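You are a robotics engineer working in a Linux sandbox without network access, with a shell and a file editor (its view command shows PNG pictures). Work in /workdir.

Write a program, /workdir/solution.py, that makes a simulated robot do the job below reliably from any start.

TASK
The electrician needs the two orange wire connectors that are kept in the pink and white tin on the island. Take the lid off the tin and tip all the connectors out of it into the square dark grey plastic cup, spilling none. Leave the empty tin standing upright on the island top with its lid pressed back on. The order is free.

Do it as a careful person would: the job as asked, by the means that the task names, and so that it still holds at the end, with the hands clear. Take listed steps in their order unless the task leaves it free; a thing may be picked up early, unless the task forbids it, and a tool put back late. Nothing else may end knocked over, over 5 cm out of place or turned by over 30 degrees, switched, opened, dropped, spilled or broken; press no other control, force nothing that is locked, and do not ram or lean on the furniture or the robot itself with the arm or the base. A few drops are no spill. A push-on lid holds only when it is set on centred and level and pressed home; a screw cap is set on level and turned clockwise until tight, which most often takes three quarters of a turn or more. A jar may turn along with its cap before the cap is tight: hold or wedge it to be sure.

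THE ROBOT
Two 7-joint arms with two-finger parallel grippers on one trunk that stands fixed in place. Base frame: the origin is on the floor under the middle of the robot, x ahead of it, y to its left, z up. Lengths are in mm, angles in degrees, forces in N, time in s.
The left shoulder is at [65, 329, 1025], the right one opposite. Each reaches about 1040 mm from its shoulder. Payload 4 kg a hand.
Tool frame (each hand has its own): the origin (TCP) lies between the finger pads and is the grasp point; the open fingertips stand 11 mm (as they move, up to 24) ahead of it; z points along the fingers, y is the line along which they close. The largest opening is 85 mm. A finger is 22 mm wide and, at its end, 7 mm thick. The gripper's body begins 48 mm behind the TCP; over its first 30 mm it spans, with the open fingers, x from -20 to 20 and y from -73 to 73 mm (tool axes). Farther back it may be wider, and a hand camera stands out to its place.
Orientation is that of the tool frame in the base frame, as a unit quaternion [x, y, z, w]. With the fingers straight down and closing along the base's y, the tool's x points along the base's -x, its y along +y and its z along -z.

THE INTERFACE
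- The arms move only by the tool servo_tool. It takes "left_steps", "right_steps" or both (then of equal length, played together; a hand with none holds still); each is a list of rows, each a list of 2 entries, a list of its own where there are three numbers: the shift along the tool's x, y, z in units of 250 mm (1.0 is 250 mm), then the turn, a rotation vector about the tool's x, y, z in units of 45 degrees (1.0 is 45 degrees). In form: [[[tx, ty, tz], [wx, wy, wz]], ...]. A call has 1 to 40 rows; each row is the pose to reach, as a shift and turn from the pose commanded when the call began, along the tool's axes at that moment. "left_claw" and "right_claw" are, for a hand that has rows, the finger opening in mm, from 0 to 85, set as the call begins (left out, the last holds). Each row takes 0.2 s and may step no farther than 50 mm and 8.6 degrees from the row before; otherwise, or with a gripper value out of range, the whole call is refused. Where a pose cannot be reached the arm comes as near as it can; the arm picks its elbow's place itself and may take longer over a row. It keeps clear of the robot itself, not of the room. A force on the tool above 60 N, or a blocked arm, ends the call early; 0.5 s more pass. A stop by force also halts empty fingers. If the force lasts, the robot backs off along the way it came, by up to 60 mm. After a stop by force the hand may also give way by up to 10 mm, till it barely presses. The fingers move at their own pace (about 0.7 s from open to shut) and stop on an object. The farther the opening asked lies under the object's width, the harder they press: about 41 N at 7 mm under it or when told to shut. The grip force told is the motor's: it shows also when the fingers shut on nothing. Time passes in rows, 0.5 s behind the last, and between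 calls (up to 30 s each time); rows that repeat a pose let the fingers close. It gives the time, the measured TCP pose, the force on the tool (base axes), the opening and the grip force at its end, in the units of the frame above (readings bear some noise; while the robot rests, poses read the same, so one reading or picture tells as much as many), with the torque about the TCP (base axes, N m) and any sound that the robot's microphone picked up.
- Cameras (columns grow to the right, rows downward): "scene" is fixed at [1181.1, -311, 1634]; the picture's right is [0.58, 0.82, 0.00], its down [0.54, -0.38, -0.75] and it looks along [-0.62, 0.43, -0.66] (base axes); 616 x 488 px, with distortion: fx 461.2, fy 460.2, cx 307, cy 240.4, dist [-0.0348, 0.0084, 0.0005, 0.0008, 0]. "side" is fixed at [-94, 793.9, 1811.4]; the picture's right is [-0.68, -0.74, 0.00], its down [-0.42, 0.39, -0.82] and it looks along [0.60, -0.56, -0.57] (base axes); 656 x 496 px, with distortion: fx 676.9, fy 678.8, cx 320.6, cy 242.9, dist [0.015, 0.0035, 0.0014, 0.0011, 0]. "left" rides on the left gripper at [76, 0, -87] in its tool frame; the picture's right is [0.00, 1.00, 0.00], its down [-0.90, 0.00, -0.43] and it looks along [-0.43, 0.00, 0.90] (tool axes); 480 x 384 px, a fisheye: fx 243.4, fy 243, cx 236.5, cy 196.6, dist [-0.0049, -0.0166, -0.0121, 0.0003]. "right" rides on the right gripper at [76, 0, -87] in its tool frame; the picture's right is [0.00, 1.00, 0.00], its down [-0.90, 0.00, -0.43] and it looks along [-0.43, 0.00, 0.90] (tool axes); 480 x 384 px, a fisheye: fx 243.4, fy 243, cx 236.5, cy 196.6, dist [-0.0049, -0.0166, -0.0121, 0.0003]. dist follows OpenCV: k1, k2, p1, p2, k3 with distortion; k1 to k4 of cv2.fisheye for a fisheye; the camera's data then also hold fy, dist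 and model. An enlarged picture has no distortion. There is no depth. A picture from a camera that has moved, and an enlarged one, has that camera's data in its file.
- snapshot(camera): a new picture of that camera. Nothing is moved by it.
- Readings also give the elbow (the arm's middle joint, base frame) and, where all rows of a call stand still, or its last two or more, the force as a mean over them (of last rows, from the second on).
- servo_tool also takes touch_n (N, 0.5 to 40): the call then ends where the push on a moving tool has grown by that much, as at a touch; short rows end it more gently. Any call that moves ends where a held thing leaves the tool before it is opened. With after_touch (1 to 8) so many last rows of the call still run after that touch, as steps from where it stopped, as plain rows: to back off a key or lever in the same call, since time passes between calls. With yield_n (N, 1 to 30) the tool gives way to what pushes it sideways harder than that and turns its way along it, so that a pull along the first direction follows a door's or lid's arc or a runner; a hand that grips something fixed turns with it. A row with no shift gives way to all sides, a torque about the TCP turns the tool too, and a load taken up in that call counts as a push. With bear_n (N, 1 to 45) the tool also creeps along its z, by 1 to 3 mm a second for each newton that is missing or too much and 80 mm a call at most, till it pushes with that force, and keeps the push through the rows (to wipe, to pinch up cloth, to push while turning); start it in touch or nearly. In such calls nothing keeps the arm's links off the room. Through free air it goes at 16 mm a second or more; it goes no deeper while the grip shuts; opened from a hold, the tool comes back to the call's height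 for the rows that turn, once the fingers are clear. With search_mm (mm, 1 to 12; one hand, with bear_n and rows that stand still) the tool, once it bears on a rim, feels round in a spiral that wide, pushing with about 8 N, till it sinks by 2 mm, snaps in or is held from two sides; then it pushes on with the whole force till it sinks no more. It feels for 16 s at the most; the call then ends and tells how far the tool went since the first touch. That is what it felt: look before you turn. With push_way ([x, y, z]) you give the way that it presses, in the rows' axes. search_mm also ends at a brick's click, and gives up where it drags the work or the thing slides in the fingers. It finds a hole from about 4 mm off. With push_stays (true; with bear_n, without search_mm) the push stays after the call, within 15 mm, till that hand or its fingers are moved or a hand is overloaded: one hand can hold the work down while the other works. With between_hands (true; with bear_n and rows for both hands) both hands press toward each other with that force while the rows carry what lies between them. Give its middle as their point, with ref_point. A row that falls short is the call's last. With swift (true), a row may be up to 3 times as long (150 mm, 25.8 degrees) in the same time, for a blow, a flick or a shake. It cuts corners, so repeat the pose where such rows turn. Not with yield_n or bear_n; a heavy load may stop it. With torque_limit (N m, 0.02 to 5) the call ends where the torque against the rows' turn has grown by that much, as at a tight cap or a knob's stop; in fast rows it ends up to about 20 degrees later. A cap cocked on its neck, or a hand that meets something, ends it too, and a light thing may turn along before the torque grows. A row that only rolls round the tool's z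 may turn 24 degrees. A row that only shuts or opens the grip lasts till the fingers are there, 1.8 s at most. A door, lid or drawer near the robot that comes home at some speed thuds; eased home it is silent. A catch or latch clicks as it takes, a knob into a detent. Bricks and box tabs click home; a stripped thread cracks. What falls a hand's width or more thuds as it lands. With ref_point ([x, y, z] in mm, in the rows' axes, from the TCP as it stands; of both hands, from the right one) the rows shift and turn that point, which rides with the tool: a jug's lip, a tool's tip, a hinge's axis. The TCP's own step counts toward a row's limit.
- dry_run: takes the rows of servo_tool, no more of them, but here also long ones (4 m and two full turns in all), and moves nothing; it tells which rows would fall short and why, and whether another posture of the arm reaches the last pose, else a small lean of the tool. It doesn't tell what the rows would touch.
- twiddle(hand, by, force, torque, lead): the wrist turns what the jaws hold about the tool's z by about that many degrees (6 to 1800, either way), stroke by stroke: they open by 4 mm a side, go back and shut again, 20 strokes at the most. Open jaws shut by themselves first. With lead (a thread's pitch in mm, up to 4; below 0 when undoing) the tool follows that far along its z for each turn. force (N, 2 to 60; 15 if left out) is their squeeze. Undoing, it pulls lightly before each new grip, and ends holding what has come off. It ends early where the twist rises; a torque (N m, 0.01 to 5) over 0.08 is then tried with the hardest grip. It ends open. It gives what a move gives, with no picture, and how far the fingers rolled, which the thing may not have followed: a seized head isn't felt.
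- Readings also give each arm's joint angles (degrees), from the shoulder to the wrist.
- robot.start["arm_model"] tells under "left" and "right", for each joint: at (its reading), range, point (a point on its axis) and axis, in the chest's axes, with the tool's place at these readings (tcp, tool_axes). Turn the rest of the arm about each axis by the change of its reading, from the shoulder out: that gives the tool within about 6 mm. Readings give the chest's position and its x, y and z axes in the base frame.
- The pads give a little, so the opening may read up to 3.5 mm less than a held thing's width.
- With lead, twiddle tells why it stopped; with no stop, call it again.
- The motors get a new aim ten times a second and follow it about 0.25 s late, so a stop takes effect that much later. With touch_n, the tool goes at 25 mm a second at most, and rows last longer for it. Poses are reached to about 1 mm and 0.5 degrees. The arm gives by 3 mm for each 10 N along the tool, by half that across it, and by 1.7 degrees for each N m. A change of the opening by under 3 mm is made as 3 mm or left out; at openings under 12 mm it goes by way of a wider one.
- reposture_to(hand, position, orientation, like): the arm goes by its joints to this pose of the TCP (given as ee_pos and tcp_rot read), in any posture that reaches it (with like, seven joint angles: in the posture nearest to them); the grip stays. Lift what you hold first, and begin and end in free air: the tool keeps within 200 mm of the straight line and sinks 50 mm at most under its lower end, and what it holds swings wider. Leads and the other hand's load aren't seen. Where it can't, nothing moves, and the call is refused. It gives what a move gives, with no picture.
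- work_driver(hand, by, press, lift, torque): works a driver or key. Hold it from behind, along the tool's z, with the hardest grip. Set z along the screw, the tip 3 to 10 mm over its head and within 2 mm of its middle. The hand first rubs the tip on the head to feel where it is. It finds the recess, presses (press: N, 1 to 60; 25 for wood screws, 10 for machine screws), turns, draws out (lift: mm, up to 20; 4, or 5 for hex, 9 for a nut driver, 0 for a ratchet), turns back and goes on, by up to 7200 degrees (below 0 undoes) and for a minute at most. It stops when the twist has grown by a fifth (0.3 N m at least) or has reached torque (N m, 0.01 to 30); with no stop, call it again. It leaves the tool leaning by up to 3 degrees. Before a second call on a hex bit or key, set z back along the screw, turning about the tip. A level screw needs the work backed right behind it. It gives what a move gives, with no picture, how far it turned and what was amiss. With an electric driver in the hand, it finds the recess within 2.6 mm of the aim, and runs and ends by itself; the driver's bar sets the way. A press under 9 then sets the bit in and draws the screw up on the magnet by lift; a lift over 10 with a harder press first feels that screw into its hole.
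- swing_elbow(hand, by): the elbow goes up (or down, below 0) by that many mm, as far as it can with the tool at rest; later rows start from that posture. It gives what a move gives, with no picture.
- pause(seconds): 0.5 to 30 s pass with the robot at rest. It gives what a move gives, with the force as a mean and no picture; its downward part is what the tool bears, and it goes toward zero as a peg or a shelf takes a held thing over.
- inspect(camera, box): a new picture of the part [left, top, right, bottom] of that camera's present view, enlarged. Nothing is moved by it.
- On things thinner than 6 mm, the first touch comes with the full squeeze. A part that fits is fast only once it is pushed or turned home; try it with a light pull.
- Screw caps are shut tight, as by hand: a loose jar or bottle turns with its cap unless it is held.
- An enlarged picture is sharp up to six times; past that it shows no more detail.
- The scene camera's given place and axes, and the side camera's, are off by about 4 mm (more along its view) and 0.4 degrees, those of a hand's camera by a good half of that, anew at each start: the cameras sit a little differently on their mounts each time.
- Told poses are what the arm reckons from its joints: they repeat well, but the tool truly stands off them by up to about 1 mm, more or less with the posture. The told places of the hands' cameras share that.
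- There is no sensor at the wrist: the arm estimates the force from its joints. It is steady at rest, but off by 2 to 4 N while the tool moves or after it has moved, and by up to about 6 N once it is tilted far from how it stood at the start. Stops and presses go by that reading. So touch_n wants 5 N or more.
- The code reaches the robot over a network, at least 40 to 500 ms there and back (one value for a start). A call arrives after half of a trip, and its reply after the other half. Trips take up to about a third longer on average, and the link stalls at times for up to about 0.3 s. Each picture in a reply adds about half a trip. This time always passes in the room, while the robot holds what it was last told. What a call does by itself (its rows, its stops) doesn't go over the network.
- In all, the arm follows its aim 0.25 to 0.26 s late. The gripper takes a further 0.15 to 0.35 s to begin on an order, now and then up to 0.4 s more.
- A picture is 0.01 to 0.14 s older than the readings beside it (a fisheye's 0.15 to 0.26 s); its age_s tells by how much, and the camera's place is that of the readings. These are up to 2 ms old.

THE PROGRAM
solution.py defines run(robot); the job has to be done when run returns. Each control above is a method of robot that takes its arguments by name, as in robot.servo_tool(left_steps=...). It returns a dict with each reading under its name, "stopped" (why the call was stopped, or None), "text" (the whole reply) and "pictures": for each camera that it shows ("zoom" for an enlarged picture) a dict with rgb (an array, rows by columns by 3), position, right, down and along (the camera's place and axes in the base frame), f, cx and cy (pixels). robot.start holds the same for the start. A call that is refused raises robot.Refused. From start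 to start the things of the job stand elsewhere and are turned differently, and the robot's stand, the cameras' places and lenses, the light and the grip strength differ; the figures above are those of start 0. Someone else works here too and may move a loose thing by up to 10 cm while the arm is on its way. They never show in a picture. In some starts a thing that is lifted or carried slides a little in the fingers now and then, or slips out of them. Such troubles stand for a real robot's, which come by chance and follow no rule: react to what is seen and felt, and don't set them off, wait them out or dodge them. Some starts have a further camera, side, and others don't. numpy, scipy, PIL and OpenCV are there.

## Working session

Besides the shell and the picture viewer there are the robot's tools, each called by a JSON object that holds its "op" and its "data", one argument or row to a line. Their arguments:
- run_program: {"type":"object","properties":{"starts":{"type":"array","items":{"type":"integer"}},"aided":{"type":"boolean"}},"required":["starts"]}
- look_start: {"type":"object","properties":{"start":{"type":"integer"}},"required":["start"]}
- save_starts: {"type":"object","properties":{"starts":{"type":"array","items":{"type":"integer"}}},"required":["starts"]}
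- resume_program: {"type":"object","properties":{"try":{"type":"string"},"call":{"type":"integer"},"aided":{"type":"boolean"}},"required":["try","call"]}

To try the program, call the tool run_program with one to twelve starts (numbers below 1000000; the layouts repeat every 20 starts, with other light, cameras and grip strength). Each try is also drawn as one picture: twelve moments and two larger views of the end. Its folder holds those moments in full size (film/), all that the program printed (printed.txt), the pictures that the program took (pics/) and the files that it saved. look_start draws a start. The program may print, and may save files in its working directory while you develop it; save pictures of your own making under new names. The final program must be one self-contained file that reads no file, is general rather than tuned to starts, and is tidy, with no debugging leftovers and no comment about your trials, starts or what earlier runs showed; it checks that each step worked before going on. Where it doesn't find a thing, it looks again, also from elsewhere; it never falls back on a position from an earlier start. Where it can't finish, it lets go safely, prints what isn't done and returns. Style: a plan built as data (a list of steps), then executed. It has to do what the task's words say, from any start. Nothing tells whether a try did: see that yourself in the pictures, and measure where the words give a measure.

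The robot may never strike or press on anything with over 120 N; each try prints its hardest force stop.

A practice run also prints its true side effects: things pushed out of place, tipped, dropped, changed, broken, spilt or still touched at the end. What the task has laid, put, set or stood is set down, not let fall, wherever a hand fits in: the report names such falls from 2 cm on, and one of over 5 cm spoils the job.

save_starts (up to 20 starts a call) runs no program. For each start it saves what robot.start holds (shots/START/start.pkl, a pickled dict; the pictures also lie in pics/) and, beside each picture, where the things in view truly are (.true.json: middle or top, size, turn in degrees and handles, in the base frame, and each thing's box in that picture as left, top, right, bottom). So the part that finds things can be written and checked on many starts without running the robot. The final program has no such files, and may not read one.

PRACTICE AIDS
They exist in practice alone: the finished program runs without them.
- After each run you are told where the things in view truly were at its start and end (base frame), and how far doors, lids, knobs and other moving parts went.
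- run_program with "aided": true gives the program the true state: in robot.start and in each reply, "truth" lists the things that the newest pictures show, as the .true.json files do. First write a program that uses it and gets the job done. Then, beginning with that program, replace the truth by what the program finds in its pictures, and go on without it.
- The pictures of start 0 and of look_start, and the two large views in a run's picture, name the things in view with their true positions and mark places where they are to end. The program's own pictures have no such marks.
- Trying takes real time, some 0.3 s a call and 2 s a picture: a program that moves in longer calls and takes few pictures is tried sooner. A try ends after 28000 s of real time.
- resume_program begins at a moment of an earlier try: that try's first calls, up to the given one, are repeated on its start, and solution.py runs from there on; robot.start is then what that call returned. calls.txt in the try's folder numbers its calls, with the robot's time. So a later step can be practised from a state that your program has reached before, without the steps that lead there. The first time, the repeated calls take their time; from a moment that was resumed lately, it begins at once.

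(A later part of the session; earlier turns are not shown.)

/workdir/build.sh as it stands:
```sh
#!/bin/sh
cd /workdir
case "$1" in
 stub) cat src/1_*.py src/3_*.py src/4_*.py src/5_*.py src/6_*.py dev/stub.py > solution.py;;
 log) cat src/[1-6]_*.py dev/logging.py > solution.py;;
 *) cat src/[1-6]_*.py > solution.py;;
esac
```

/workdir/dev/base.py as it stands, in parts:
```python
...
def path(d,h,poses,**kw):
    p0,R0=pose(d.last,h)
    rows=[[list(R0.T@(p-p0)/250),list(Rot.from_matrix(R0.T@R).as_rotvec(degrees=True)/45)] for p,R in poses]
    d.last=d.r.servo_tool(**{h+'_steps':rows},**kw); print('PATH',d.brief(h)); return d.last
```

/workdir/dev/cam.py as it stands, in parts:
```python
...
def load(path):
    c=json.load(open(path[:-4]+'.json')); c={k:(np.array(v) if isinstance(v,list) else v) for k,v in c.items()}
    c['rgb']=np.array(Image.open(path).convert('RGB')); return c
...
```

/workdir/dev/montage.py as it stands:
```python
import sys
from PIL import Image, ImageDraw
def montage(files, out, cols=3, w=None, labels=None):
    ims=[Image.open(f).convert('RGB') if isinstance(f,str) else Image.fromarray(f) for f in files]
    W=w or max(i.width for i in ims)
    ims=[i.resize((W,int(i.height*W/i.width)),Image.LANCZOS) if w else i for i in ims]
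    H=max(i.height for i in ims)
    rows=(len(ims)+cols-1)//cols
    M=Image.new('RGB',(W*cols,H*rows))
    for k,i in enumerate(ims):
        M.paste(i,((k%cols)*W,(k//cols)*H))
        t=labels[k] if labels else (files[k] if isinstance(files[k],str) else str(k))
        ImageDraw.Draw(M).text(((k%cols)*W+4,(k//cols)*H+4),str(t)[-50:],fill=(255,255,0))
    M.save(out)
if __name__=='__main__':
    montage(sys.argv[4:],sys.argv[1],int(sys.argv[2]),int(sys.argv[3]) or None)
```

```bash
cd /workdir && ./build.sh stub
```

```text
(no output)
```

{"op": "run_program", "data": {
  "starts": [21,27],
  "aided": true
}}

```text
start 21: the program ran to its end; ended at 308 s after 206 calls; force stops 0; side effects: none; picture: runs/008_start21/film.png
truly, at the start (base frame, mm): tea tin middle [630.0, 202.0, 946.0], turned 90.0 degrees; parts cup middle [814.0, 169.0, 932.0], turned 46.0 degrees; island top top [1000.0, -50.0, 890.0], turned 90.0 degrees; lid middle [630.0, 202.0, 997.0], turned 90.0 degrees; fitting list middle [575.0, -145.0, 893.0], its own corners [[662.0, 8.0, 893.0], [448.0, -22.0, 893.0], [487.0, -298.0, 893.0], [701.0, -268.0, 893.0]], 100% lying open; clipboard middle [577.0, -163.0, 896.0], turned -172.0 degrees
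truly, at the end (base frame, mm): tea tin middle [633.0, 201.0, 946.0], turned 89.0 degrees; parts cup middle [814.0, 169.0, 932.0], turned 46.0 degrees; wire connector middle [836.0, 170.0, 900.0], turned -166.0 degrees; island top top [1000.0, -50.0, 890.0], turned 90.0 degrees; lid middle [633.0, 201.0, 997.0], turned 88.0 degrees; glue bottle middle [688.0, 377.0, 982.0], turned 55.0 degrees; first clipboard clip middle [597.0, -304.0, 908.0], turned to -0.0 degrees (shut 0.0, open 30.0); clipboard middle [577.0, -163.0, 896.0], turned -172.0 degrees; tape measure middle [793.0, 389.0, 929.0], turned 80.0 degrees; fitting list middle [575.0, -145.0, 893.0], its own corners [[662.0, 8.0, 893.0], [448.0, -22.0, 893.0], [487.0, -298.0, 893.0], [701.0, -268.0, 893.0]], 100% lying open; island pan unit upper drawer middle [648.0, 222.0, 775.0], slid to 0.0 (shut 0.0, open 454.0)
truly, parts that move: first clipboard clip turns from 0 (shut) to 30 (open) degrees: -0 at the start, -0 to -0 on the way, -0 at the end; island pan unit upper drawer slides from 0 (shut) to 454 (open) mm: 0 at the start, 0 to 0 on the way, 0 at the end; yellow tape measure hook slides from 0 (shut) to 75 (open) mm: -0 at the start, -0 to -0 on the way, -0 at the end; island pan unit centre drawer slides from 0 (shut) to 454 (open) mm: 0 at the start, 0 to 0 on the way, 0 at the end
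pour cost 0.0 359.0 25.0 0 -1 1020.0
Could not press the lid home: the left hand fell short by 24 mm and 1 degrees
Could not press the lid home: stopped in row 2 (left hand): the held thing left the tool; the commanded pose is now the measured one
Could not press the lid home: stopped in row 2 (left hand): the held thing left the tool; the commanded pose is now the measured one
Could not press the lid home: stopped in row 2 (left hand): the held thing left the tool; the commanded pose is now the measured one
Could not press the lid home: the left hand fell short by 24 mm and 1 degrees
Not done: find the tin, its lid and the cup; press the lid home

start 27: the program ran to its end; ended at 294 s after 202 calls; force stops 0; side effects: none; picture: runs/008_start27/film.png
truly, at the start (base frame, mm): tea tin middle [573.0, -277.0, 946.0], turned 45.0 degrees; parts cup middle [723.0, -514.0, 932.0], turned -8.0 degrees; island top top [742.0, -743.0, 890.0], turned 45.0 degrees; fitting list middle [375.0, -509.0, 893.0], its own corners [[545.0, -463.0, 893.0], [372.0, -333.0, 893.0], [204.0, -555.0, 893.0], [377.0, -685.0, 893.0]], 100% lying open; lid middle [573.0, -277.0, 997.0], turned 45.0 degrees; clipboard middle [364.0, -523.0, 896.0], turned 143.0 degrees; first clipboard clip middle [278.0, -637.0, 908.0], turned to -0.0 degrees (shut 0.0, open 30.0)
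truly, at the end (base frame, mm): tea tin middle [575.0, -276.0, 946.0], turned 45.0 degrees; parts cup middle [723.0, -514.0, 932.0], turned -8.0 degrees; wire connector middle [742.0, -516.0, 900.0], turned -137.0 degrees; wire connector middle [757.0, -517.0, 900.0], turned 11.0 degrees; island top top [742.0, -743.0, 890.0], turned 45.0 degrees; lid middle [575.0, -276.0, 997.0], turned 45.0 degrees; glue bottle middle [824.0, -220.0, 982.0], turned 10.0 degrees; fitting list middle [375.0, -509.0, 893.0], its own corners [[545.0, -463.0, 893.0], [372.0, -333.0, 893.0], [204.0, -555.0, 893.0], [377.0, -685.0, 893.0]], 100% lying open
truly, parts that move: first clipboard clip turns from 0 (shut) to 30 (open) degrees: -0 at the start, -0 to -0 on the way, -0 at the end; island pan unit upper drawer slides from 0 (shut) to 454 (open) mm: 0 at the start, 0 to 0 on the way, 0 at the end; red tape measure hook slides from 0 (shut) to 75 (open) mm: -0 at the start, -0 to -0 on the way, -0 at the end; yellow tape measure hook slides from 0 (shut) to 75 (open) mm: -0 at the start, -0 to -0 on the way, -0 at the end; island pan unit centre drawer slides from 0 (shut) to 454 (open) mm: 0 at the start, 0 to 0 on the way, 0 at the end
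pour cost 0.0 45.00000000000001 25.0 0 -1 1020.0
Could not press the lid home: stopped in row 2 (right hand): the held thing left the tool; the commanded pose is now the measured one
Could not press the lid home: stopped in row 2 (right hand): the held thing left the tool; the commanded pose is now the measured one
Could not press the lid home: stopped in row 2 (right hand): the held thing left the tool; the commanded pose is now the measured one
Could not press the lid home: stopped in row 2 (right hand): the held thing left the tool; the commanded pose is now the measured one
Could not press the lid home: stopped in row 2 (right hand): the held thing left the tool; the commanded pose is now the measured one
Not done: find the tin, its lid and the cup; press the lid home
```

```bash
cd /workdir; ls runs/008_start21 | tr '\n' ' '; awk '/STEP steady_tin/{f=1} f' runs/008_start21/log.txt | head -75 | sed -e 's/cup\[[^ ]*//' | cut -c1-235
```

```text
calls.txt film film.png log.txt pics printed.txt rec01_survey.pkl rec02_survey.pkl rec03_survey.pkl rec04_survey.pkl rec05_survey.pkl rec06_survey.pkl rec07_locate.pkl rec08_locate.pkl rec09_locate.pkl rec10_locate.pkl rec11_locate.pkl rec12_locate.pkl rec13_inhand.pkl rec14_locate.pkl rec15_locate.pkl rec16_locate.pkl rec17_locate.pkl rec18_inhand.pkl rec19_inhand.pkl rec20_watch.pkl rec21_inhand.pkl rec22_watch.pkl rec23_inhand.pkl rec24_inhand.pkl rec25_locate.pkl rec26_conn.pkl rec27_locate.pkl rec28_locate.pkl rec29_locate.pkl rec30_inhand.pkl rec31_inhand.pkl rec32_locate.pkl rec33_inhand.pkl rec34_locate.pkl rec35_locate.pkl rec36_locate.pkl rec37_locate.pkl rec38_locate.pkl rec39_locate.pkl rec40_locate.pkl rec41_locate.pkl rec42_locate.pkl rec43_locate.pkl rec44_locate.pkl rec45_locate.pkl rec46_locate.pkl solution.py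 STEP steady_tin
  37.4 ser l  p=[630.3,202.2,1092.8] F=[-1.1,0.8,0.8] M=[-0.15,-0.01,0.08] w=85.2 q=[27,44,46,39,-31,105,-89]   | tin[630,202,946]y90t0  lid[630,202,997]y90t0
  41.7 ser r  p=[630.1,50.5,1117.8] F=[-0.9,-3.5,-1.2] M=[0.34,0.25,-0.24] w=85.2 q=[12,44,8,71,-84,81,114]   | tin[630,202,946]y90t0  lid[630,202,997]y90t0
  44.3 ser r  p=[629.2,119.2,966.1] F=[-0.9,-2.6,-2.5] M=[0.54,0.33,-0.23] w=85.2 q=[17,57,5,74,-91,72,129]   | tin[630,202,946]y90t0  lid[630,202,997]y90t0
  49.0 ser r {'touch_n': 8} p=[630.5,196.9,946.1] F=[-0.6,-4.7,-2.3] M=[0.46,0.19,-0.13] w=85.2 q=[24,62,4,68,-94,66,127]   | tin[630,202,946]y90t0  lid[630,202,997]y90t0
  51.5 ser r {'right_claw': 64.0} p=[630.5,197.0,946.6] F=[-1.5,-3.7,-1.6] M=[0.52,0.24,-0.1] w=73.6 q=[24,62,4,68,-95,66,127]   | tin[631,203,946]y89t0  lid[631,203,997]y89t0
STEP pull_lid
  53.6 ser l  p=[630.8,203.3,1023.1] F=[-0.2,-0.1,1.7] M=[-0.1,0.0,0.13] w=85.2 q=[31,45,48,53,-31,93,-84]   | tin[631,202,946]y89t0  lid[631,202,997]y89t0
  56.1 ser l {'touch_n': 8} p=[631.2,202.7,998.8] F=[-0.4,0.5,2.4] M=[0.02,-0.01,-0.02] w=85.2 q=[32,45,47,58,-32,88,-82]   | tin[631,202,946]y89t0  lid[631,202,997]y89t0
  58.2 ser l {'left_claw': 72.0} p=[631.2,202.5,998.9] F=[0.6,0.0,2.7] M=[0.03,-0.02,0.05] w=82.0 q=[32,45,47,58,-32,88,-82]   | tin[631,202,946]y89t0  lid[631,202,997]y89t0
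  60.2 ser l  p=[631.4,202.6,1024.2] F=[-1.1,-0.7,-1.2] M=[0.09,-0.19,-0.09] w=82.0 q=[31,44,47,54,-31,92,-84]  pop | tin[631,202,946]y89t0  lid[631,202,1023]y89t0
  61.5 ser l  p=[630.8,203.3,1044.0] F=[0.0,-0.5,-1.2] M=[0.17,0.0,-0.06] w=82.0 q=[30,44,47,50,-31,96,-84]   | tin[631,202,946]y89t0  lid[631,204,1042]y89t0
STEP lay_lid_down
  64.7 ser l  p=[519.8,299.5,934.3] F=[-0.1,0.3,1.7] M=[-0.07,0.1,0.17] w=82.0 q=[35,32,49,95,-26,65,-68]   | tin[631,202,946]y89t0  tor[643,202,906]y89t0 tor[619,202,906]y89t0 lid[520,299,933]y89t0
  68.2 ser l {'touch_n': 6.0} p=[520.1,300.0,902.7] F=[-0.2,-1.0,1.9] M=[0.25,0.06,0.03] w=82.0 q=[34,35,48,97,-30,61,-65] 14 (left hand): the force on the tool changed by as much as was asked; the   | tin[631,202,946]y89t0  tor[643,20
  70.1 ser l {'left_claw': 85.0} p=[520.0,299.9,902.8] F=[0.5,-0.1,0.9] M=[0.13,0.07,-0.1] w=85.2 q=[35,35,48,98,-30,60,-65]   | tin[631,202,946]y89t0  tor[643,202,906]y89t0 tor[619,202,906]y89t0 lid[520,300,899]y89t0
  71.5 ser l  p=[520.2,299.6,933.1] F=[-0.9,-0.1,-0.6] M=[0.07,-0.03,-0.05] w=85.2 q=[36,32,50,96,-27,64,-67]   | tin[631,202,946]y89t0  tor[643,202,906]y89t0 tor[619,202,906]y89t0 lid[520,300,899]y89t0
  72.9 ser l  p=[520.1,299.8,1044.3] F=[0.0,1.0,0.3] M=[-0.06,0.01,0.0] w=85.2 q=[36,26,52,82,-21,82,-73]   | tin[631,202,947]y89t0  tor[643,202,907]y89t0 tor[619,202,907]y89t0 lid[520,300,899]y89t0
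STEP release_tin
  75.2 ser r {'right_claw': 85.0} p=[630.7,196.7,946.7] F=[-1.6,-3.9,-2.2] M=[0.34,0.17,-0.26] w=85.2 q=[24,62,4,68,-95,66,127]   | tin[631,202,946]y89t0  tor[643,202,906]y89t0 tor[619,202,906]y89t0 lid[520,300,899]y89t0
  76.6 ser r  p=[630.3,119.1,968.0] F=[-1.0,-2.0,-3.1] M=[0.54,0.36,-0.26] w=85.2 q=[17,57,4,75,-91,72,129]   | tin[631,202,946]y89t0  tor[643,202,906]y89t0 tor[619,202,906]y89t0 lid[520,300,899]y89t0
  78.3 ser r  p=[630.5,49.2,1115.7] F=[-1.1,-2.7,-1.5] M=[0.26,0.26,-0.19] w=85.2 q=[12,44,7,72,-84,80,113]   | tin[631,202,946]y89t0  tor[643,202,906]y89t0 tor[619,202,906]y89t0 lid[520,300,899]y89t0
  82.3 ser r  p=[437.5,-268.0,1229.6] F=[-2.5,-3.3,-0.7] M=[0.3,-0.03,0.05] w=85.2 q=[-8,-10,22,110,-58,75,94]   | tin[631,202,946]y89t0  tor[643,202,906]y89t0 tor[619,202,906]y89t0 lid[520,300,899]y89t0
STEP take_tin
  89.2 ser l  p=[789.8,176.3,1073.0] F=[-0.2,-1.2,1.7] M=[0.33,0.11,0.12] w=85.2 q=[22,44,28,46,-24,66,11]   | tin[631,202,946]y89t0  tor[643,202,906]y89t0 tor[619,202,906]y89t0 lid[520,300,899]y89t0
  92.4 ser l  p=[575.4,214.7,1111.3] F=[0.4,-0.2,0.2] M=[0.08,0.18,0.02] w=85.2 q=[31,22,30,71,-13,78,10]   | tin[631,202,946]y89t0  lid[520,300,899]y89t0
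pour cost 0.0 359.0 25.0 0 -1 1020.0
  96.9 ser l  p=[622.8,201.7,1075.0] F=[0.9,-4.1,1.5] M=[0.42,0.24,0.52] w=85.2 q=[40,13,19,124,-42,-24,26]   | tin[631,202,946]y89t0  tor[643,202,906]y89t0 tor[619,202,906]y89t0 lid[520,300,899]y89t0
  99.5 ser l  p=[620.9,202.9,1035.7] F=[1.7,-3.8,1.1] M=[0.32,0.15,0.46] w=85.2 q=[35,18,14,128,-32,-32,15]   | tin[631,202,946]y89t0  tor[643,202,906]y89t0 tor[619,202,906]y89t0 lid[520,300,899]y89t0
  100.4 ser l  p=[622.1,202.1,1033.6] F=[1.0,-3.7,0.9] M=[0.4,0.16,0.4] w=85.2 q=[36,18,15,128,-34,-32,16]   | tin[631,202,946]y89t0  tor[643,202,906]y89t0 tor[619,202,906]y89t0 lid[520,300,899]y89t0
  101.2 ser l  p=[622.4,201.8,1034.1] F=[2.1,-3.6,0.6] M=[0.49,0.25,0.38] w=85.2 q=[34,18,14,128,-31,-32,14]   | tin[631,202,946]y89t0  tor[643,202,906]y89t0 tor[619,202,906]y89t0 lid[520,300,899]y89t0
  102.0 ser l  p=[621.1,202.4,1033.9] F=[2.5,-3.8,1.0] M=[0.49,0.36,0.42] w=85.2 q=[35,18,14,128,-32,-33,15]   | tin[631,202,946]y89t0  tor[643,202,906]y89t0 tor[619,202,906]y89t0 lid[520,300,899]y89t0
  103.5 ser l  p=[622.8,202.5,1033.9] F=[1.7,-4.2,1.6] M=[0.44,0.39,0.51] w=85.2 q=[35,18,15,128,-32,-32,16]   | tin[631,202,946]y89t0  tor[643,202,906]y89t0 tor[619,202,906]y89t0 lid[520,300,899]y89t0
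  104.3 ser l  p=[622.2,201.4,1034.1] F=[1.8,-3.9,1.8] M=[0.34,0.42,0.44] w=85.2 q=[35,18,15,128,-33,-32,16]   | tin[631,202,946]y89t0  tor[643,202,906]y89t0 tor[619,202,906]y89t0 lid[520,300,899]y89t0
  105.2 ser l  p=[621.4,202.7,1033.9] F=[2.7,-4.1,2.0] M=[0.42,0.44,0.46] w=85.2 q=[34,18,14,128,-30,-32,14]   | tin[631,202,946]y89t0  tor[643,202,906]y89t0 tor[619,202,906]y89t0 lid[520,300,899]y89t0
  106.0 ser l  p=[622.3,202.1,1034.0] F=[1.9,-3.5,1.2] M=[0.43,0.21,0.38] w=85.2 q=[35,18,14,128,-32,-32,15]   | tin[631,202,946]y89t0  tor[643,202,906]y89t0 tor[619,202,906]y89t0 lid[520,300,899]y89t0
  110.3 ser l {'touch_n': 8} p=[621.8,202.4,945.6] F=[2.5,-3.8,2.5] M=[0.35,0.59,0.62] w=85.2 q=[30,32,9,133,-24,-49,2]   | tin[631,202,946]y89t0  tor[643,202,906]y89t0 tor[619,202,906]y89t0 lid[520,300,899]y89t0
  112.5 ser l {'left_claw': 64.0} p=[621.7,202.2,946.6] F=[2.4,-2.9,2.5] M=[0.32,0.55,0.39] w=73.6 q=[30,32,9,133,-24,-48,2]   | tin[631,202,946]y89t0  tor[643,202,906]y89t0 tor[619,202,906]y89t0 lid[520,300,899]y89t0
STEP empty_tin
  115.3 ser l  p=[621.9,202.4,1076.4] F=[2.7,-3.2,-1.3] M=[0.52,0.37,0.28] w=73.6 q=[40,12,20,124,-43,-24,27]   | tin[631,202,1076]y89t0  tor[643,202,1036]y89t0 tor[619,202,1036]y89t0 lid[520,300,899]y89t0
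  122.2 ser l  p=[833.7,257.5,1082.4] F=[1.6,-2.2,-0.8] M=[0.41,0.43,0.18] w=73.6 q=[-14,45,-40,55,32,48,64]   | tin[839,252,1077]y10t60  tor[844,267,1026]y132t69 lid[520,300,899]y89t0
  131.2 ser l  p=[818.9,179.6,1075.7] F=[2.9,-4.4,-1.2] M=[0.39,0.33,0.5] w=73.6 q=[38,47,45,103,13,-51,114]  thud | tin[827,176,1071]y-100t140  tor[836,170,900]y-166t98 tor[773,175,900]y-69t98 lid[520,300,899]y89t0
  132.8 ser l  p=[818.9,179.6,1075.6] F=[3.2,-4.2,-0.9] M=[0.37,0.36,0.47] w=73.6 q=[38,47,45,103,13,-51,114]   | tin[827,176,1071]y-100t140  tor[836,170,900]y-166t98 tor[773,175,900]y-69t98 lid[520,300,899]y89t0
STEP stand_tin
  142.2 ser l  p=[686.3,212.2,1076.5] F=[2.1,-4.4,-0.1] M=[0.55,0.43,0.48] w=73.6 q=[28,18,18,116,-10,-18,2]   | tin[696,211,1076]y85t0  tor[836,170,900]y-166t98 lid[520,300,899]y89t0
  143.4 ser l  p=[621.4,202.3,1076.5] F=[3.1,-3.0,-1.0] M=[0.52,0.46,0.31] w=73.6 q=[50,13,33,125,-35,-22,18]   | tin[631,202,1076]y89t0  tor[836,170,900]y-166t98 lid[520,300,899]y89t0
  145.4 ser l  p=[621.7,202.2,976.3] F=[1.5,-4.7,-0.5] M=[0.38,0.36,0.67] w=73.6 q=[40,28,22,132,-21,-41,-1]   | tin[631,202,976]y89t0  lid[520,300,899]y89t0
  148.1 ser l {'touch_n': 6.0} p=[621.8,201.7,946.9] F=[0.6,-3.2,1.3] M=[0.25,0.28,0.5] w=73.6 q=[38,33,20,133,-20,-47,-5] 10 (left hand): the force on the tool changed by as much as was asked; the   | tin[632,202,947]y89t0  lid[520,30
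  150.2 ser l {'left_claw': 85.0} p=[621.9,201.7,947.1] F=[2.1,-2.5,2.7] M=[0.31,0.61,0.36] w=85.2 q=[38,33,20,133,-20,-46,-5]   | tin[632,201,946]y89t0  lid[520,300,899]y89t0
  154.1 ser l  p=[621.3,201.9,1045.7] F=[3.1,-3.4,-0.8] M=[0.38,0.11,0.31] w=85.2 q=[47,17,28,127,-30,-27,12]   | tin[632,201,946]y89t0  lid[520,300,899]y89t0
STEP count_connectors
  157.5 ser l  p=[788.3,175.0,1073.4] F=[1.9,-1.9,2.0] M=[0.39,0.31,0.05] w=85.2 q=[15,43,10,45,-9,64,5]   | tin[632,201,946]y89t0  lid[520,300,899]y89t0
  161.1 ser l  p=[575.4,213.4,1111.4] F=[1.2,0.2,0.2] M=[0.1,0.16,-0.02] w=85.2 q=[19,20,9,71,-4,77,3]   | tin[632,201,946]y89t0  tor[836,170,900]y-166t98 tor[773,175,900]y-69t98 lid[520,300,899]y89t0
STEP take_lid
  163.8 ser l  p=[519.3,300.9,1050.2] F=[-0.6,0.2,1.7] M=[0.09,-0.11,0.05] w=85.2 q=[12,21,13,80,-5,80,2]   | tin[632,201,946]y89t0  tor[836,170,900]y-166t98 lid[520,300,899]y89t0
  166.4 ser l  p=[521.2,299.7,956.2] F=[-0.2,-0.9,2.0] M=[0.11,-0.18,0.02] w=85.2 q=[12,26,12,91,-6,64,3]   | tin[632,201,946]y89t0  lid[520,300,899]y89t0
  168.1 ser l  p=[519.6,300.0,925.3] F=[-0.4,-0.2,2.6] M=[0.14,-0.11,0.08] w=85.2 q=[12,27,12,94,-6,59,3]   | tin[632,201,946]y89t0  lid[520,300,899]y89t0
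  170.6 ser l {'touch_n': 8} p=[520.4,299.6,900.9] F=[-0.8,0.7,3.5] M=[0.03,-0.09,0.19] w=85.2 q=[11,29,11,97,-6,54,3]   | tin[632,201,946]y89t0  lid[520,300,899]y89t0
  172.7 ser l {'left_claw': 72.0} p=[520.7,299.7,902.6] F=[0.3,0.4,5.0] M=[-0.02,-0.09,0.08] w=81.6 q=[11,29,11,97,-6,55,3]   | tin[632,201,946]y89t0  lid[520,300,899]y89t0
  175.7 ser l  p=[520.3,299.6,1050.1] F=[-1.1,-0.4,0.4] M=[0.14,-0.05,0.04] w=81.6 q=[13,21,13,80,-5,79,2]   | tin[632,201,946]y89t0  lid[520,299,1047]y89t0
STEP set_lid_on
  177.6 ser l  p=[555.3,201.8,1051.0] F=[-0.9,0.1,0.7] M=[-0.03,-0.01,0.02] w=81.6 q=[21,28,11,69,-5,84,-9]   | tin[632,201,946]y89t0  lid[555,202,1047]y89t0
  179.6 ser l  p=[633.0,202.4,1044.4] F=[-2.5,-0.5,1.8] M=[0.07,-0.44,0.07] w=81.6 q=[17,40,11,48,-7,92,-8]   | tin[632,201,946]y89t0  tor[836,170,900]y-166t98 lid[633,202,1041]y89t0
  180.8 ser l  p=[631.5,200.6,1022.5] F=[-0.1,-0.1,1.1] M=[0.01,-0.01,0.27] w=81.6 q=[17,40,11,53,-7,87,-8]   | tin[632,201,946]y89t0  tor[836,170,900]y-166t98 lid[631,200,1019]y89t0
  181.7 ser l  p=[632.0,201.6,1023.1] F=[0.0,-0.2,0.4] M=[0.07,0.04,0.17] w=81.6 q=[17,40,11,53,-7,87,-8]   | tin[632,201,946]y89t0  tor[836,170,900]y-166t98 lid[632,202,1019]y89t0
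  184.9 ser l {'touch_n': 6.0} p=[632.2,201.7,1001.9] F=[0.2,0.9,3.1] M=[-0.17,0.11,0.27] w=81.6 q=[17,40,10,56,-7,83,-7] 13 (left hand): the force on the tool changed by as much as was asked; the   | tin[632,201,946]y89t0  tor[836,170
  187.0 ser l {'left_claw': 85.0} p=[632.3,201.7,1001.9] F=[0.3,1.0,2.4] M=[-0.19,0.08,0.27] w=85.2 q=[17,40,10,56,-7,83,-7]   | tin[632,201,946]y89t0  tor[836,170,900]y-166t98 lid[632,202,998]y88t0
  189.0 ser l  p=[632.4,201.7,1057.0] F=[-0.2,-1.1,0.1] M=[0.22,-0.01,-0.13] w=85.2 q=[17,40,11,47,-7,93,-8]   | tin[632,201,946]y89t0  tor[836,170,900]y-166t98 lid[632,202,998]y88t0
STEP press_lid
  191.9 ser l {'left_claw': 25} p=[632.4,201.5,1056.7] F=[-0.1,-1.1,0.1] M=[0.22,0.01,-0.13] w=25.6 q=[17,40,11,47,-7,93,-8]   | tin[632,201,946]y89t0  tor[836,170,900]y-166t98 lid[632,202,998]y88t0
  192.8 ser l  p=[632.4,201.5,1044.2] F=[-0.7,-0.2,1.2] M=[0.05,-0.09,0.1] w=25.6 q=[16,40,10,48,-7,92,-7]   | tin[632,201,946]y89t0  tor[836,170,900]y-166t98 lid[632,202,998]y88t0
  195.0 ser l {'touch_n': 6.0} p=[631.9,200.8,1031.1] F=[0.5,0.3,2.1] M=[-0.03,0.1,0.16] w=25.6 q=[17,40,10,51,-7,90,-7] 7 (left hand): the force on the tool changed by as much as was asked; the c  | tin[632,201,946]y89t0  tor[836,170,
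  196.4 ser l {'bear_n': 15} p=[631.9,200.7,1030.7] F=[-0.7,0.5,13.7] M=[-0.03,0.15,0.15] w=25.6 q=[17,40,10,51,-7,89,-8]   | tin[632,201,946]y89t0  tor[836,170,900]y-166t98 lid[632,201,998]y88t0
  198.4 ser l {'bear_n': 25} p=[631.8,200.5,1029.7] F=[-3.0,1.3,23.3] M=[0.04,0.18,0.0] w=22.3 q=[17,40,10,52,-6,88,-8]  snap | tin[632,201,946]y89t0  tor[836,170,900]y-166t98 lid[632,201,997]y88t0
  199.9 ser l {'bear_n': 35} p=[631.8,200.5,1029.6] F=[-5.0,1.8,34.6] M=[0.09,0.32,0.0] w=22.3 q=[17,39,10,53,-6,87,-8]   | tin[632,201,946]y89t0  tor[836,170,900]y-166t98 lid[632,201,997]y88t0
```

View /workdir/runs/008_start21/film.png

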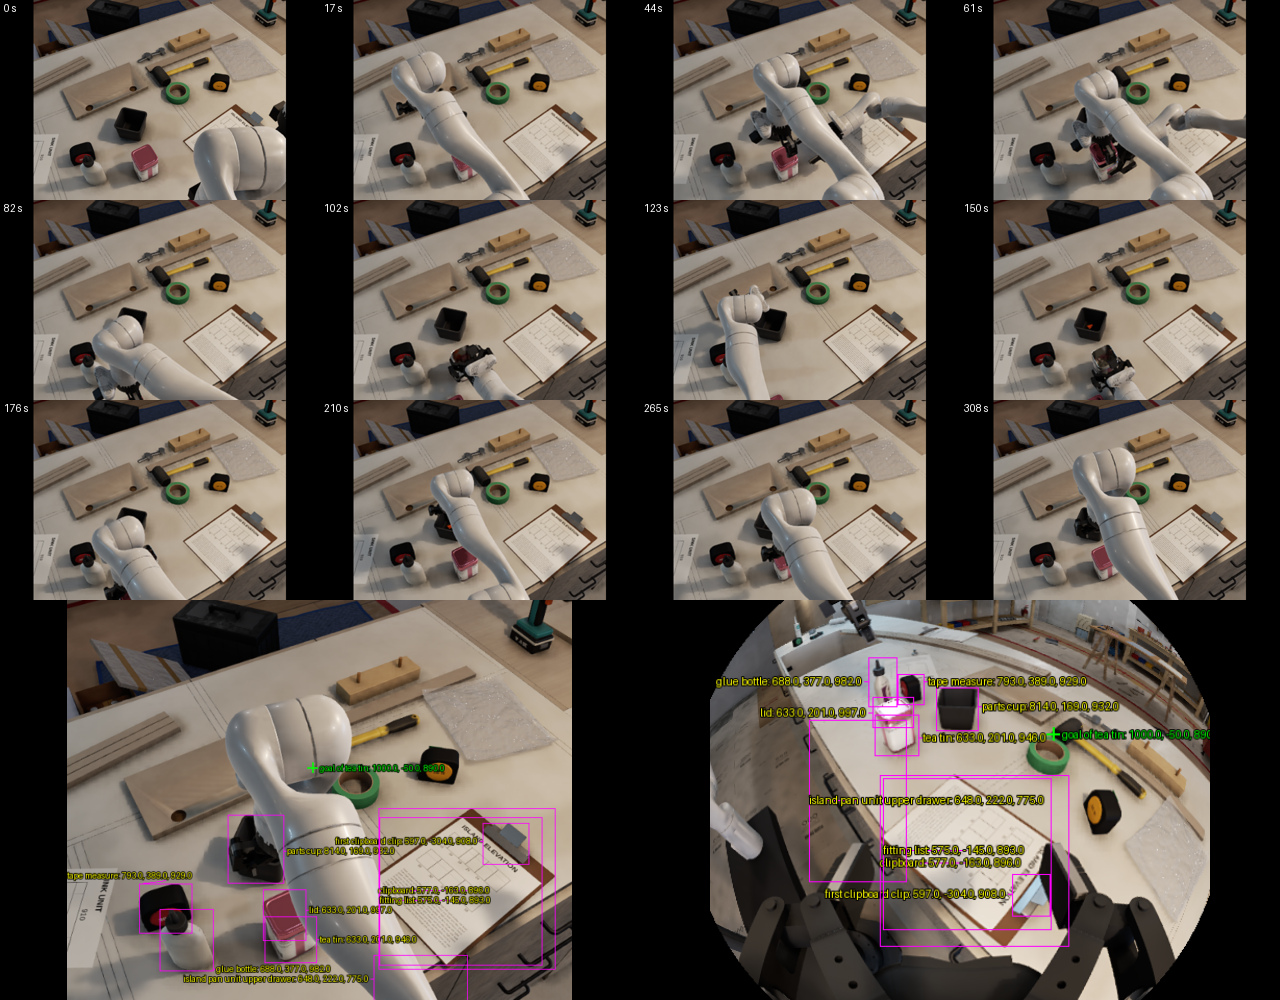

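```bash
cd /workdir && awk '/STEP press_lid/{f=1} f' runs/008_start21/log.txt | sed -n '7,24p' | sed -e 's/|.*//' | cut -c1-200; echo; awk '/STEP empty_tin/{f=1} f' runs/008_start27/log.txt | head -36 | sed -e 's/cup\[[^ ]*//; s/M=[^ ]*//; s/: the force on the tool.*|//' | cut -c1-215; sed -n '100,104p' runs/008_start21/calls.txt | cut -c1-300
```

```text
  199.9 ser l {'bear_n': 35} p=[631.8,200.5,1029.6] F=[-5.0,1.8,34.6] M=[0.09,0.32,0.0] w=22.3 q=[17,39,10,53,-6,87,-8]   
  201.0 ser l  p=[632.0,201.5,1030.3] F=[0.0,-1.3,3.6] M=[0.07,-0.04,0.06] w=21.1 q=[16,41,10,50,-7,90,-7]   
Could not press the lid home: the left hand fell short by 24 mm and 1 degrees
  203.7 ser l {'left_claw': 85.0} p=[631.7,201.7,1028.6] F=[0.3,-0.3,0.7] M=[0.06,0.04,0.21] w=85.2 q=[16,41,10,49,-7,91,-7]   
  205.0 ser l  p=[632.1,201.6,1046.5] F=[-0.2,-0.5,-0.3] M=[0.13,0.04,-0.05] w=85.2 q=[16,41,10,46,-7,94,-8]   
  206.9 ser l  p=[605.3,208.3,1207.0] F=[0.0,-0.1,0.1] M=[0.13,0.23,0.03] w=85.2 q=[16,26,10,46,-6,94,-8]   
STEP take_stock
  210.3 ser l  p=[788.4,175.5,1073.1] F=[-0.1,-0.8,1.4] M=[0.2,0.15,0.08] w=85.2 q=[14,43,7,45,-6,65,3]   
  213.3 ser l  p=[575.9,213.6,1114.2] F=[1.9,-0.7,0.0] M=[0.47,0.18,0.0] w=85.2 q=[16,20,6,70,-2,77,3]   
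STEP press_lid
  216.4 ser l {'left_claw': 25} p=[576.4,213.5,1114.2] F=[1.5,-0.9,0.3] M=[0.43,0.11,0.02] w=25.2 q=[16,21,6,70,-2,78,3]   
  218.1 ser l  p=[632.6,201.1,1044.3] F=[-2.0,0.7,1.2] M=[-0.07,-0.21,0.04] w=25.2 q=[16,41,8,48,-5,92,4]   
  220.3 ser l {'touch_n': 6.0} p=[631.7,201.4,1030.1] F=[-0.4,-0.8,1.5] M=[0.25,-0.07,0.18] w=25.2 q=[16,40,8,51,-5,89,4] 8 (left hand): the force on the tool changed by as much as was asked; the c  
  221.8 ser l {'bear_n': 15} p=[631.6,201.3,1029.8] F=[-4.4,0.6,14.8] M=[0.27,0.08,0.15] w=25.2 q=[16,40,8,52,-5,88,4]   
  223.3 ser l {'bear_n': 25} p=[631.5,201.3,1029.6] F=[-3.8,0.3,23.8] M=[0.28,0.15,0.16] w=25.6 q=[16,39,8,53,-5,87,4]   
  225.6 ser l {'bear_n': 35} p=[632.4,200.8,1028.7] F=[-4.4,1.4,32.3] M=[0.06,0.17,0.03] w=24.8 q=[16,39,8,53,-5,87,4]   
  226.8 ser l  p=[632.3,201.9,1030.1] F=[1.2,1.4,2.4] M=[-0.1,-0.08,0.06] w=24.8 q=[16,41,8,49,-5,91,4] 2 (left hand): the held thing left the tool; the commanded pose is now the   
Could not press the lid home: stopped in row 2 (left hand): the held thing left the tool; the commanded pose is now the measured one

STEP empty_tin
  108.9 ser r  p=[566.7,-283.3,1075.5] F=[-3.0,0.6,-2.0]  w=73.5 q=[-66,26,-53,117,107,-39,-56]   | tin[573,-277,1076]y45t0  tor[581,-285,1036]y45t0 tor[565,-268,1036]y45t0 lid[671,-134,899]y45t0
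  115.9 ser r  p=[746.7,-425.0,1081.5] F=[1.6,-0.1,-3.6]  w=73.5 q=[22,31,46,79,-31,39,-59]   | tin[751,-430,1077]y-45t60  tor[755,-414,1027]y-76t70 tor[766,-416,1031]y-38t78 lid[671,-134,899]y45t0
  124.5 ser r  p=[729.0,-503.9,1075.6] F=[1.8,0.7,-5.2]  w=73.5 q=[-48,45,-50,116,-11,-58,-114]  thud | tin[736,-507,1071]y-27t140  tor[742,-516,900]y-137t98 tor[757,-517,900]y11t98 lid[671,-134,899]y45t0
  126.1 ser r  p=[729.3,-504.0,1075.8] F=[1.8,0.7,-5.2]  w=73.5 q=[-48,44,-50,116,-12,-58,-114]   | tin[736,-507,1071]y-28t140  tor[742,-516,900]y-137t98 tor[757,-517,900]y11t98 lid[671,-134,899]y45t0
STEP stand_tin
  135.4 ser r  p=[641.5,-393.2,1074.8] F=[1.3,0.6,-3.9]  w=73.5 q=[-45,17,-33,122,36,-23,-17]   | tin[651,-392,1076]y6t0  tor[742,-516,900]y-137t98 tor[757,-517,900]y11t98 lid[671,-134,899]y45t0
  137.6 ser r  p=[566.3,-284.1,1076.2] F=[-3.5,-0.1,-2.6]  w=73.5 q=[-69,28,-57,117,110,-36,-58]   | tin[573,-277,1077]y45t0  tor[742,-516,900]y-137t98 tor[757,-517,900]y11t98 lid[671,-134,899]y45t0
  139.6 ser r  p=[567.3,-283.1,975.5] F=[-2.2,0.5,-4.0]  w=73.5 q=[-65,46,-58,124,91,-23,-25]   | tin[574,-276,977]y45t0  tor[742,-516,900]y-137t98 tor[757,-517,900]y11t98 lid[671,-134,899]y45t0
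  142.2 ser r {'touch_n': 6.0} p=[567.9,-283.1,945.4] F=[-1.9,-0.7,1.6]  w=73.5 q=[-63,50,-55,125,83,-23,-13] 10 (right hand) tin[574,-276,947]y45t0  tor[742,-516,900]y-137t98 tor[757,-517,900]y11t98 lid[671,-134,89
  144.6 ser r {'right_claw': 85.0} p=[567.9,-283.2,945.4] F=[-1.9,0.0,1.3]  w=85.3 q=[-63,50,-55,125,83,-23,-13]   | tin[574,-276,946]y45t0  tor[742,-516,900]y-137t98 tor[757,-517,900]y11t98 lid[671,-134,899]y45t0
  147.8 ser r  p=[567.2,-283.7,1045.1] F=[-2.7,0.2,0.4]  w=85.3 q=[-68,33,-58,120,105,-31,-49]   | tin[574,-276,946]y45t0  tor[742,-516,900]y-137t98 tor[757,-517,900]y11t98 lid[671,-134,899]y45t0
STEP count_connectors
  154.7 ser r  p=[669.1,-498.4,1084.3] F=[0.6,0.7,0.8]  w=85.3 q=[-33,44,-51,46,36,88,-16]   | tin[574,-276,946]y45t0  tor[742,-516,900]y-137t98 tor[757,-517,900]y11t98
  157.9 ser r  p=[517.2,-283.9,1112.3] F=[0.2,-1.6,-0.9]  w=85.3 q=[-38,22,-65,82,24,78,-20]   | tin[574,-276,946]y45t0  tor[742,-516,900]y-137t98 tor[757,-517,900]y11t98 lid[671,-134,899]y45t0
STEP take_lid
  161.6 ser r  p=[671.1,-134.3,1050.3] F=[-1.1,-1.4,2.3]  w=85.3 q=[12,56,-36,20,31,107,-69]   | tin[574,-276,946]y45t0  tor[742,-516,900]y-137t98 lid[671,-134,899]y45t0
  163.3 ser r  p=[671.3,-134.4,955.5] F=[-1.3,-0.8,1.0]  w=85.3 q=[6,56,-39,42,31,90,-76]   | tin[574,-276,946]y45t0  lid[671,-134,899]y45t0
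  164.6 ser r  p=[671.3,-134.2,925.6] F=[0.2,-0.1,0.6]  w=85.3 q=[5,56,-38,46,31,85,-77]   | tin[574,-276,946]y45t0  lid[671,-134,899]y45t0
  166.9 ser r {'touch_n': 8} p=[670.8,-133.3,901.2] F=[-1.6,0.1,3.5]  w=85.3 q=[4,58,-40,49,33,82,-78]   | tin[574,-276,946]y45t0  lid[671,-134,899]y45t0
  168.9 ser r {'right_claw': 72.0} p=[671.2,-133.6,902.7] F=[-1.2,-0.5,6.7]  w=81.7 q=[4,58,-40,48,33,82,-78]   | tin[574,-276,946]y45t0  lid[672,-133,899]y45t0
  172.0 ser r  p=[669.5,-134.5,1049.3] F=[-0.1,-0.9,0.1]  w=81.7 q=[12,56,-36,21,31,107,-70]   | tin[574,-276,946]y45t0  lid[670,-134,1046]y45t0
STEP set_lid_on
  174.2 ser r  p=[520.0,-222.1,1051.8] F=[-0.7,-1.1,0.8]  w=81.7 q=[-14,30,-47,76,21,84,-76]   | tin[574,-276,946]y45t0  lid[520,-222,1048]y45t0
  176.0 ser r  p=[574.4,-276.8,1045.5] F=[-0.7,-1.0,-0.2]  w=81.7 q=[-17,36,-46,66,25,87,-69]   | tin[574,-276,946]y45t0  lid[575,-277,1042]y45t0
  177.1 ser r  p=[573.4,-275.8,1022.5] F=[-0.1,-0.3,1.1]  w=81.7 q=[-18,36,-45,70,25,83,-70]   | tin[574,-276,946]y45t0  lid[574,-276,1019]y45t0
  180.4 ser r {'touch_n': 6.0} p=[573.4,-276.0,1002.3] F=[-2.3,-0.5,1.9]  w=81.7 q=[-18,37,-44,73,25,80,-70] 13 (right hand) tin[574,-276,946]y45t0  lid[574,-276,998]y45t0
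  182.4 ser r {'right_claw': 85.0} p=[573.4,-276.0,1002.3] F=[-2.4,-0.2,0.7]  w=85.3 q=[-18,37,-44,73,25,80,-70]   | tin[574,-276,946]y45t0  lid[574,-276,998]y45t0
  184.4 ser r  p=[573.0,-276.0,1057.1] F=[-1.0,-1.5,0.2]  w=85.3 q=[-16,35,-44,65,24,89,-68]   | tin[574,-276,946]y45t0  lid[574,-276,998]y45t0
STEP press_lid
  187.1 ser r {'right_claw': 25} p=[573.1,-276.1,1056.6] F=[-1.0,-1.5,0.3]  w=25.2 q=[-16,35,-44,65,24,89,-68]   | tin[574,-276,946]y45t0  lid[574,-276,998]y45t0
  187.8 ser r  p=[574.3,-275.7,1044.6] F=[-0.9,-1.1,1.7]  w=25.2 q=[-16,35,-44,67,24,86,-68]   | tin[574,-276,946]y45t0  lid[574,-276,998]y45t0
  189.9 ser r {'touch_n': 6.0} p=[574.5,-276.0,1031.1] F=[-0.1,-1.0,1.4]  w=25.2 q=[-17,36,-43,69,24,84,-69] 7 (right hand) tin[574,-276,946]y45t0  lid[574,-276,998]y45t0
  191.3 ser r {'bear_n': 15} p=[574.3,-275.9,1030.0] F=[-0.2,-0.8,14.0]  w=25.6 q=[-17,35,-43,70,24,83,-69]  snap | tin[574,-276,946]y45t0  lid[574,-276,997]y45t0
  192.8 ser r {'bear_n': 25} p=[574.5,-275.5,1029.8] F=[-2.1,-1.5,24.1]  w=26.0 q=[-16,35,-43,69,24,83,-69]   | tin[574,-276,946]y45t0  lid[574,-276,997]y45t0
  194.2 ser r {'bear_n': 35} p=[574.3,-275.6,1029.9] F=[-5.1,-2.2,34.2]  w=22.9 q=[-16,35,-43,70,24,83,-69]   | tin[574,-276,946]y45t0  lid[574,-276,997]y45t0
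100 161.5 s inspect
101 163.8 s servo_tool
102 163.9 s snapshot
103 164.2 s inspect
104 166.4 s servo_tool
```

```bash
cd /workdir && cat > dev/showrec.py <<'E'
import pickle,sys,glob,os
sys.path.insert(0,'dev')
from montage import montage
d=sys.argv[1]; keys=sys.argv[2].split(','); ns=[int(v) for v in sys.argv[3].split(',')]; cols=int(sys.argv[4]); w=int(sys.argv[5])
ims=[];lab=[]
for n in ns:
    f=glob.glob(f'{d}/rec{n:02d}_*.pkl')[0]; r=pickle.load(open(f,'rb'))
    for k in keys:
        c=r.get(k) or r.get('pics',{}).get(k)
        if c: ims.append(c['rgb']); lab.append(f"{n} {r['kind']} {r.get('shape','')} {k}")
montage(ims,'dev/m1.png',cols,w,lab)
E
python dev/showrec.py runs/008_start21 pic 7,8,9,12,13,15,16,18,19,21,23,25,28,29,30,32 4 400
```

```text
(no output)
```

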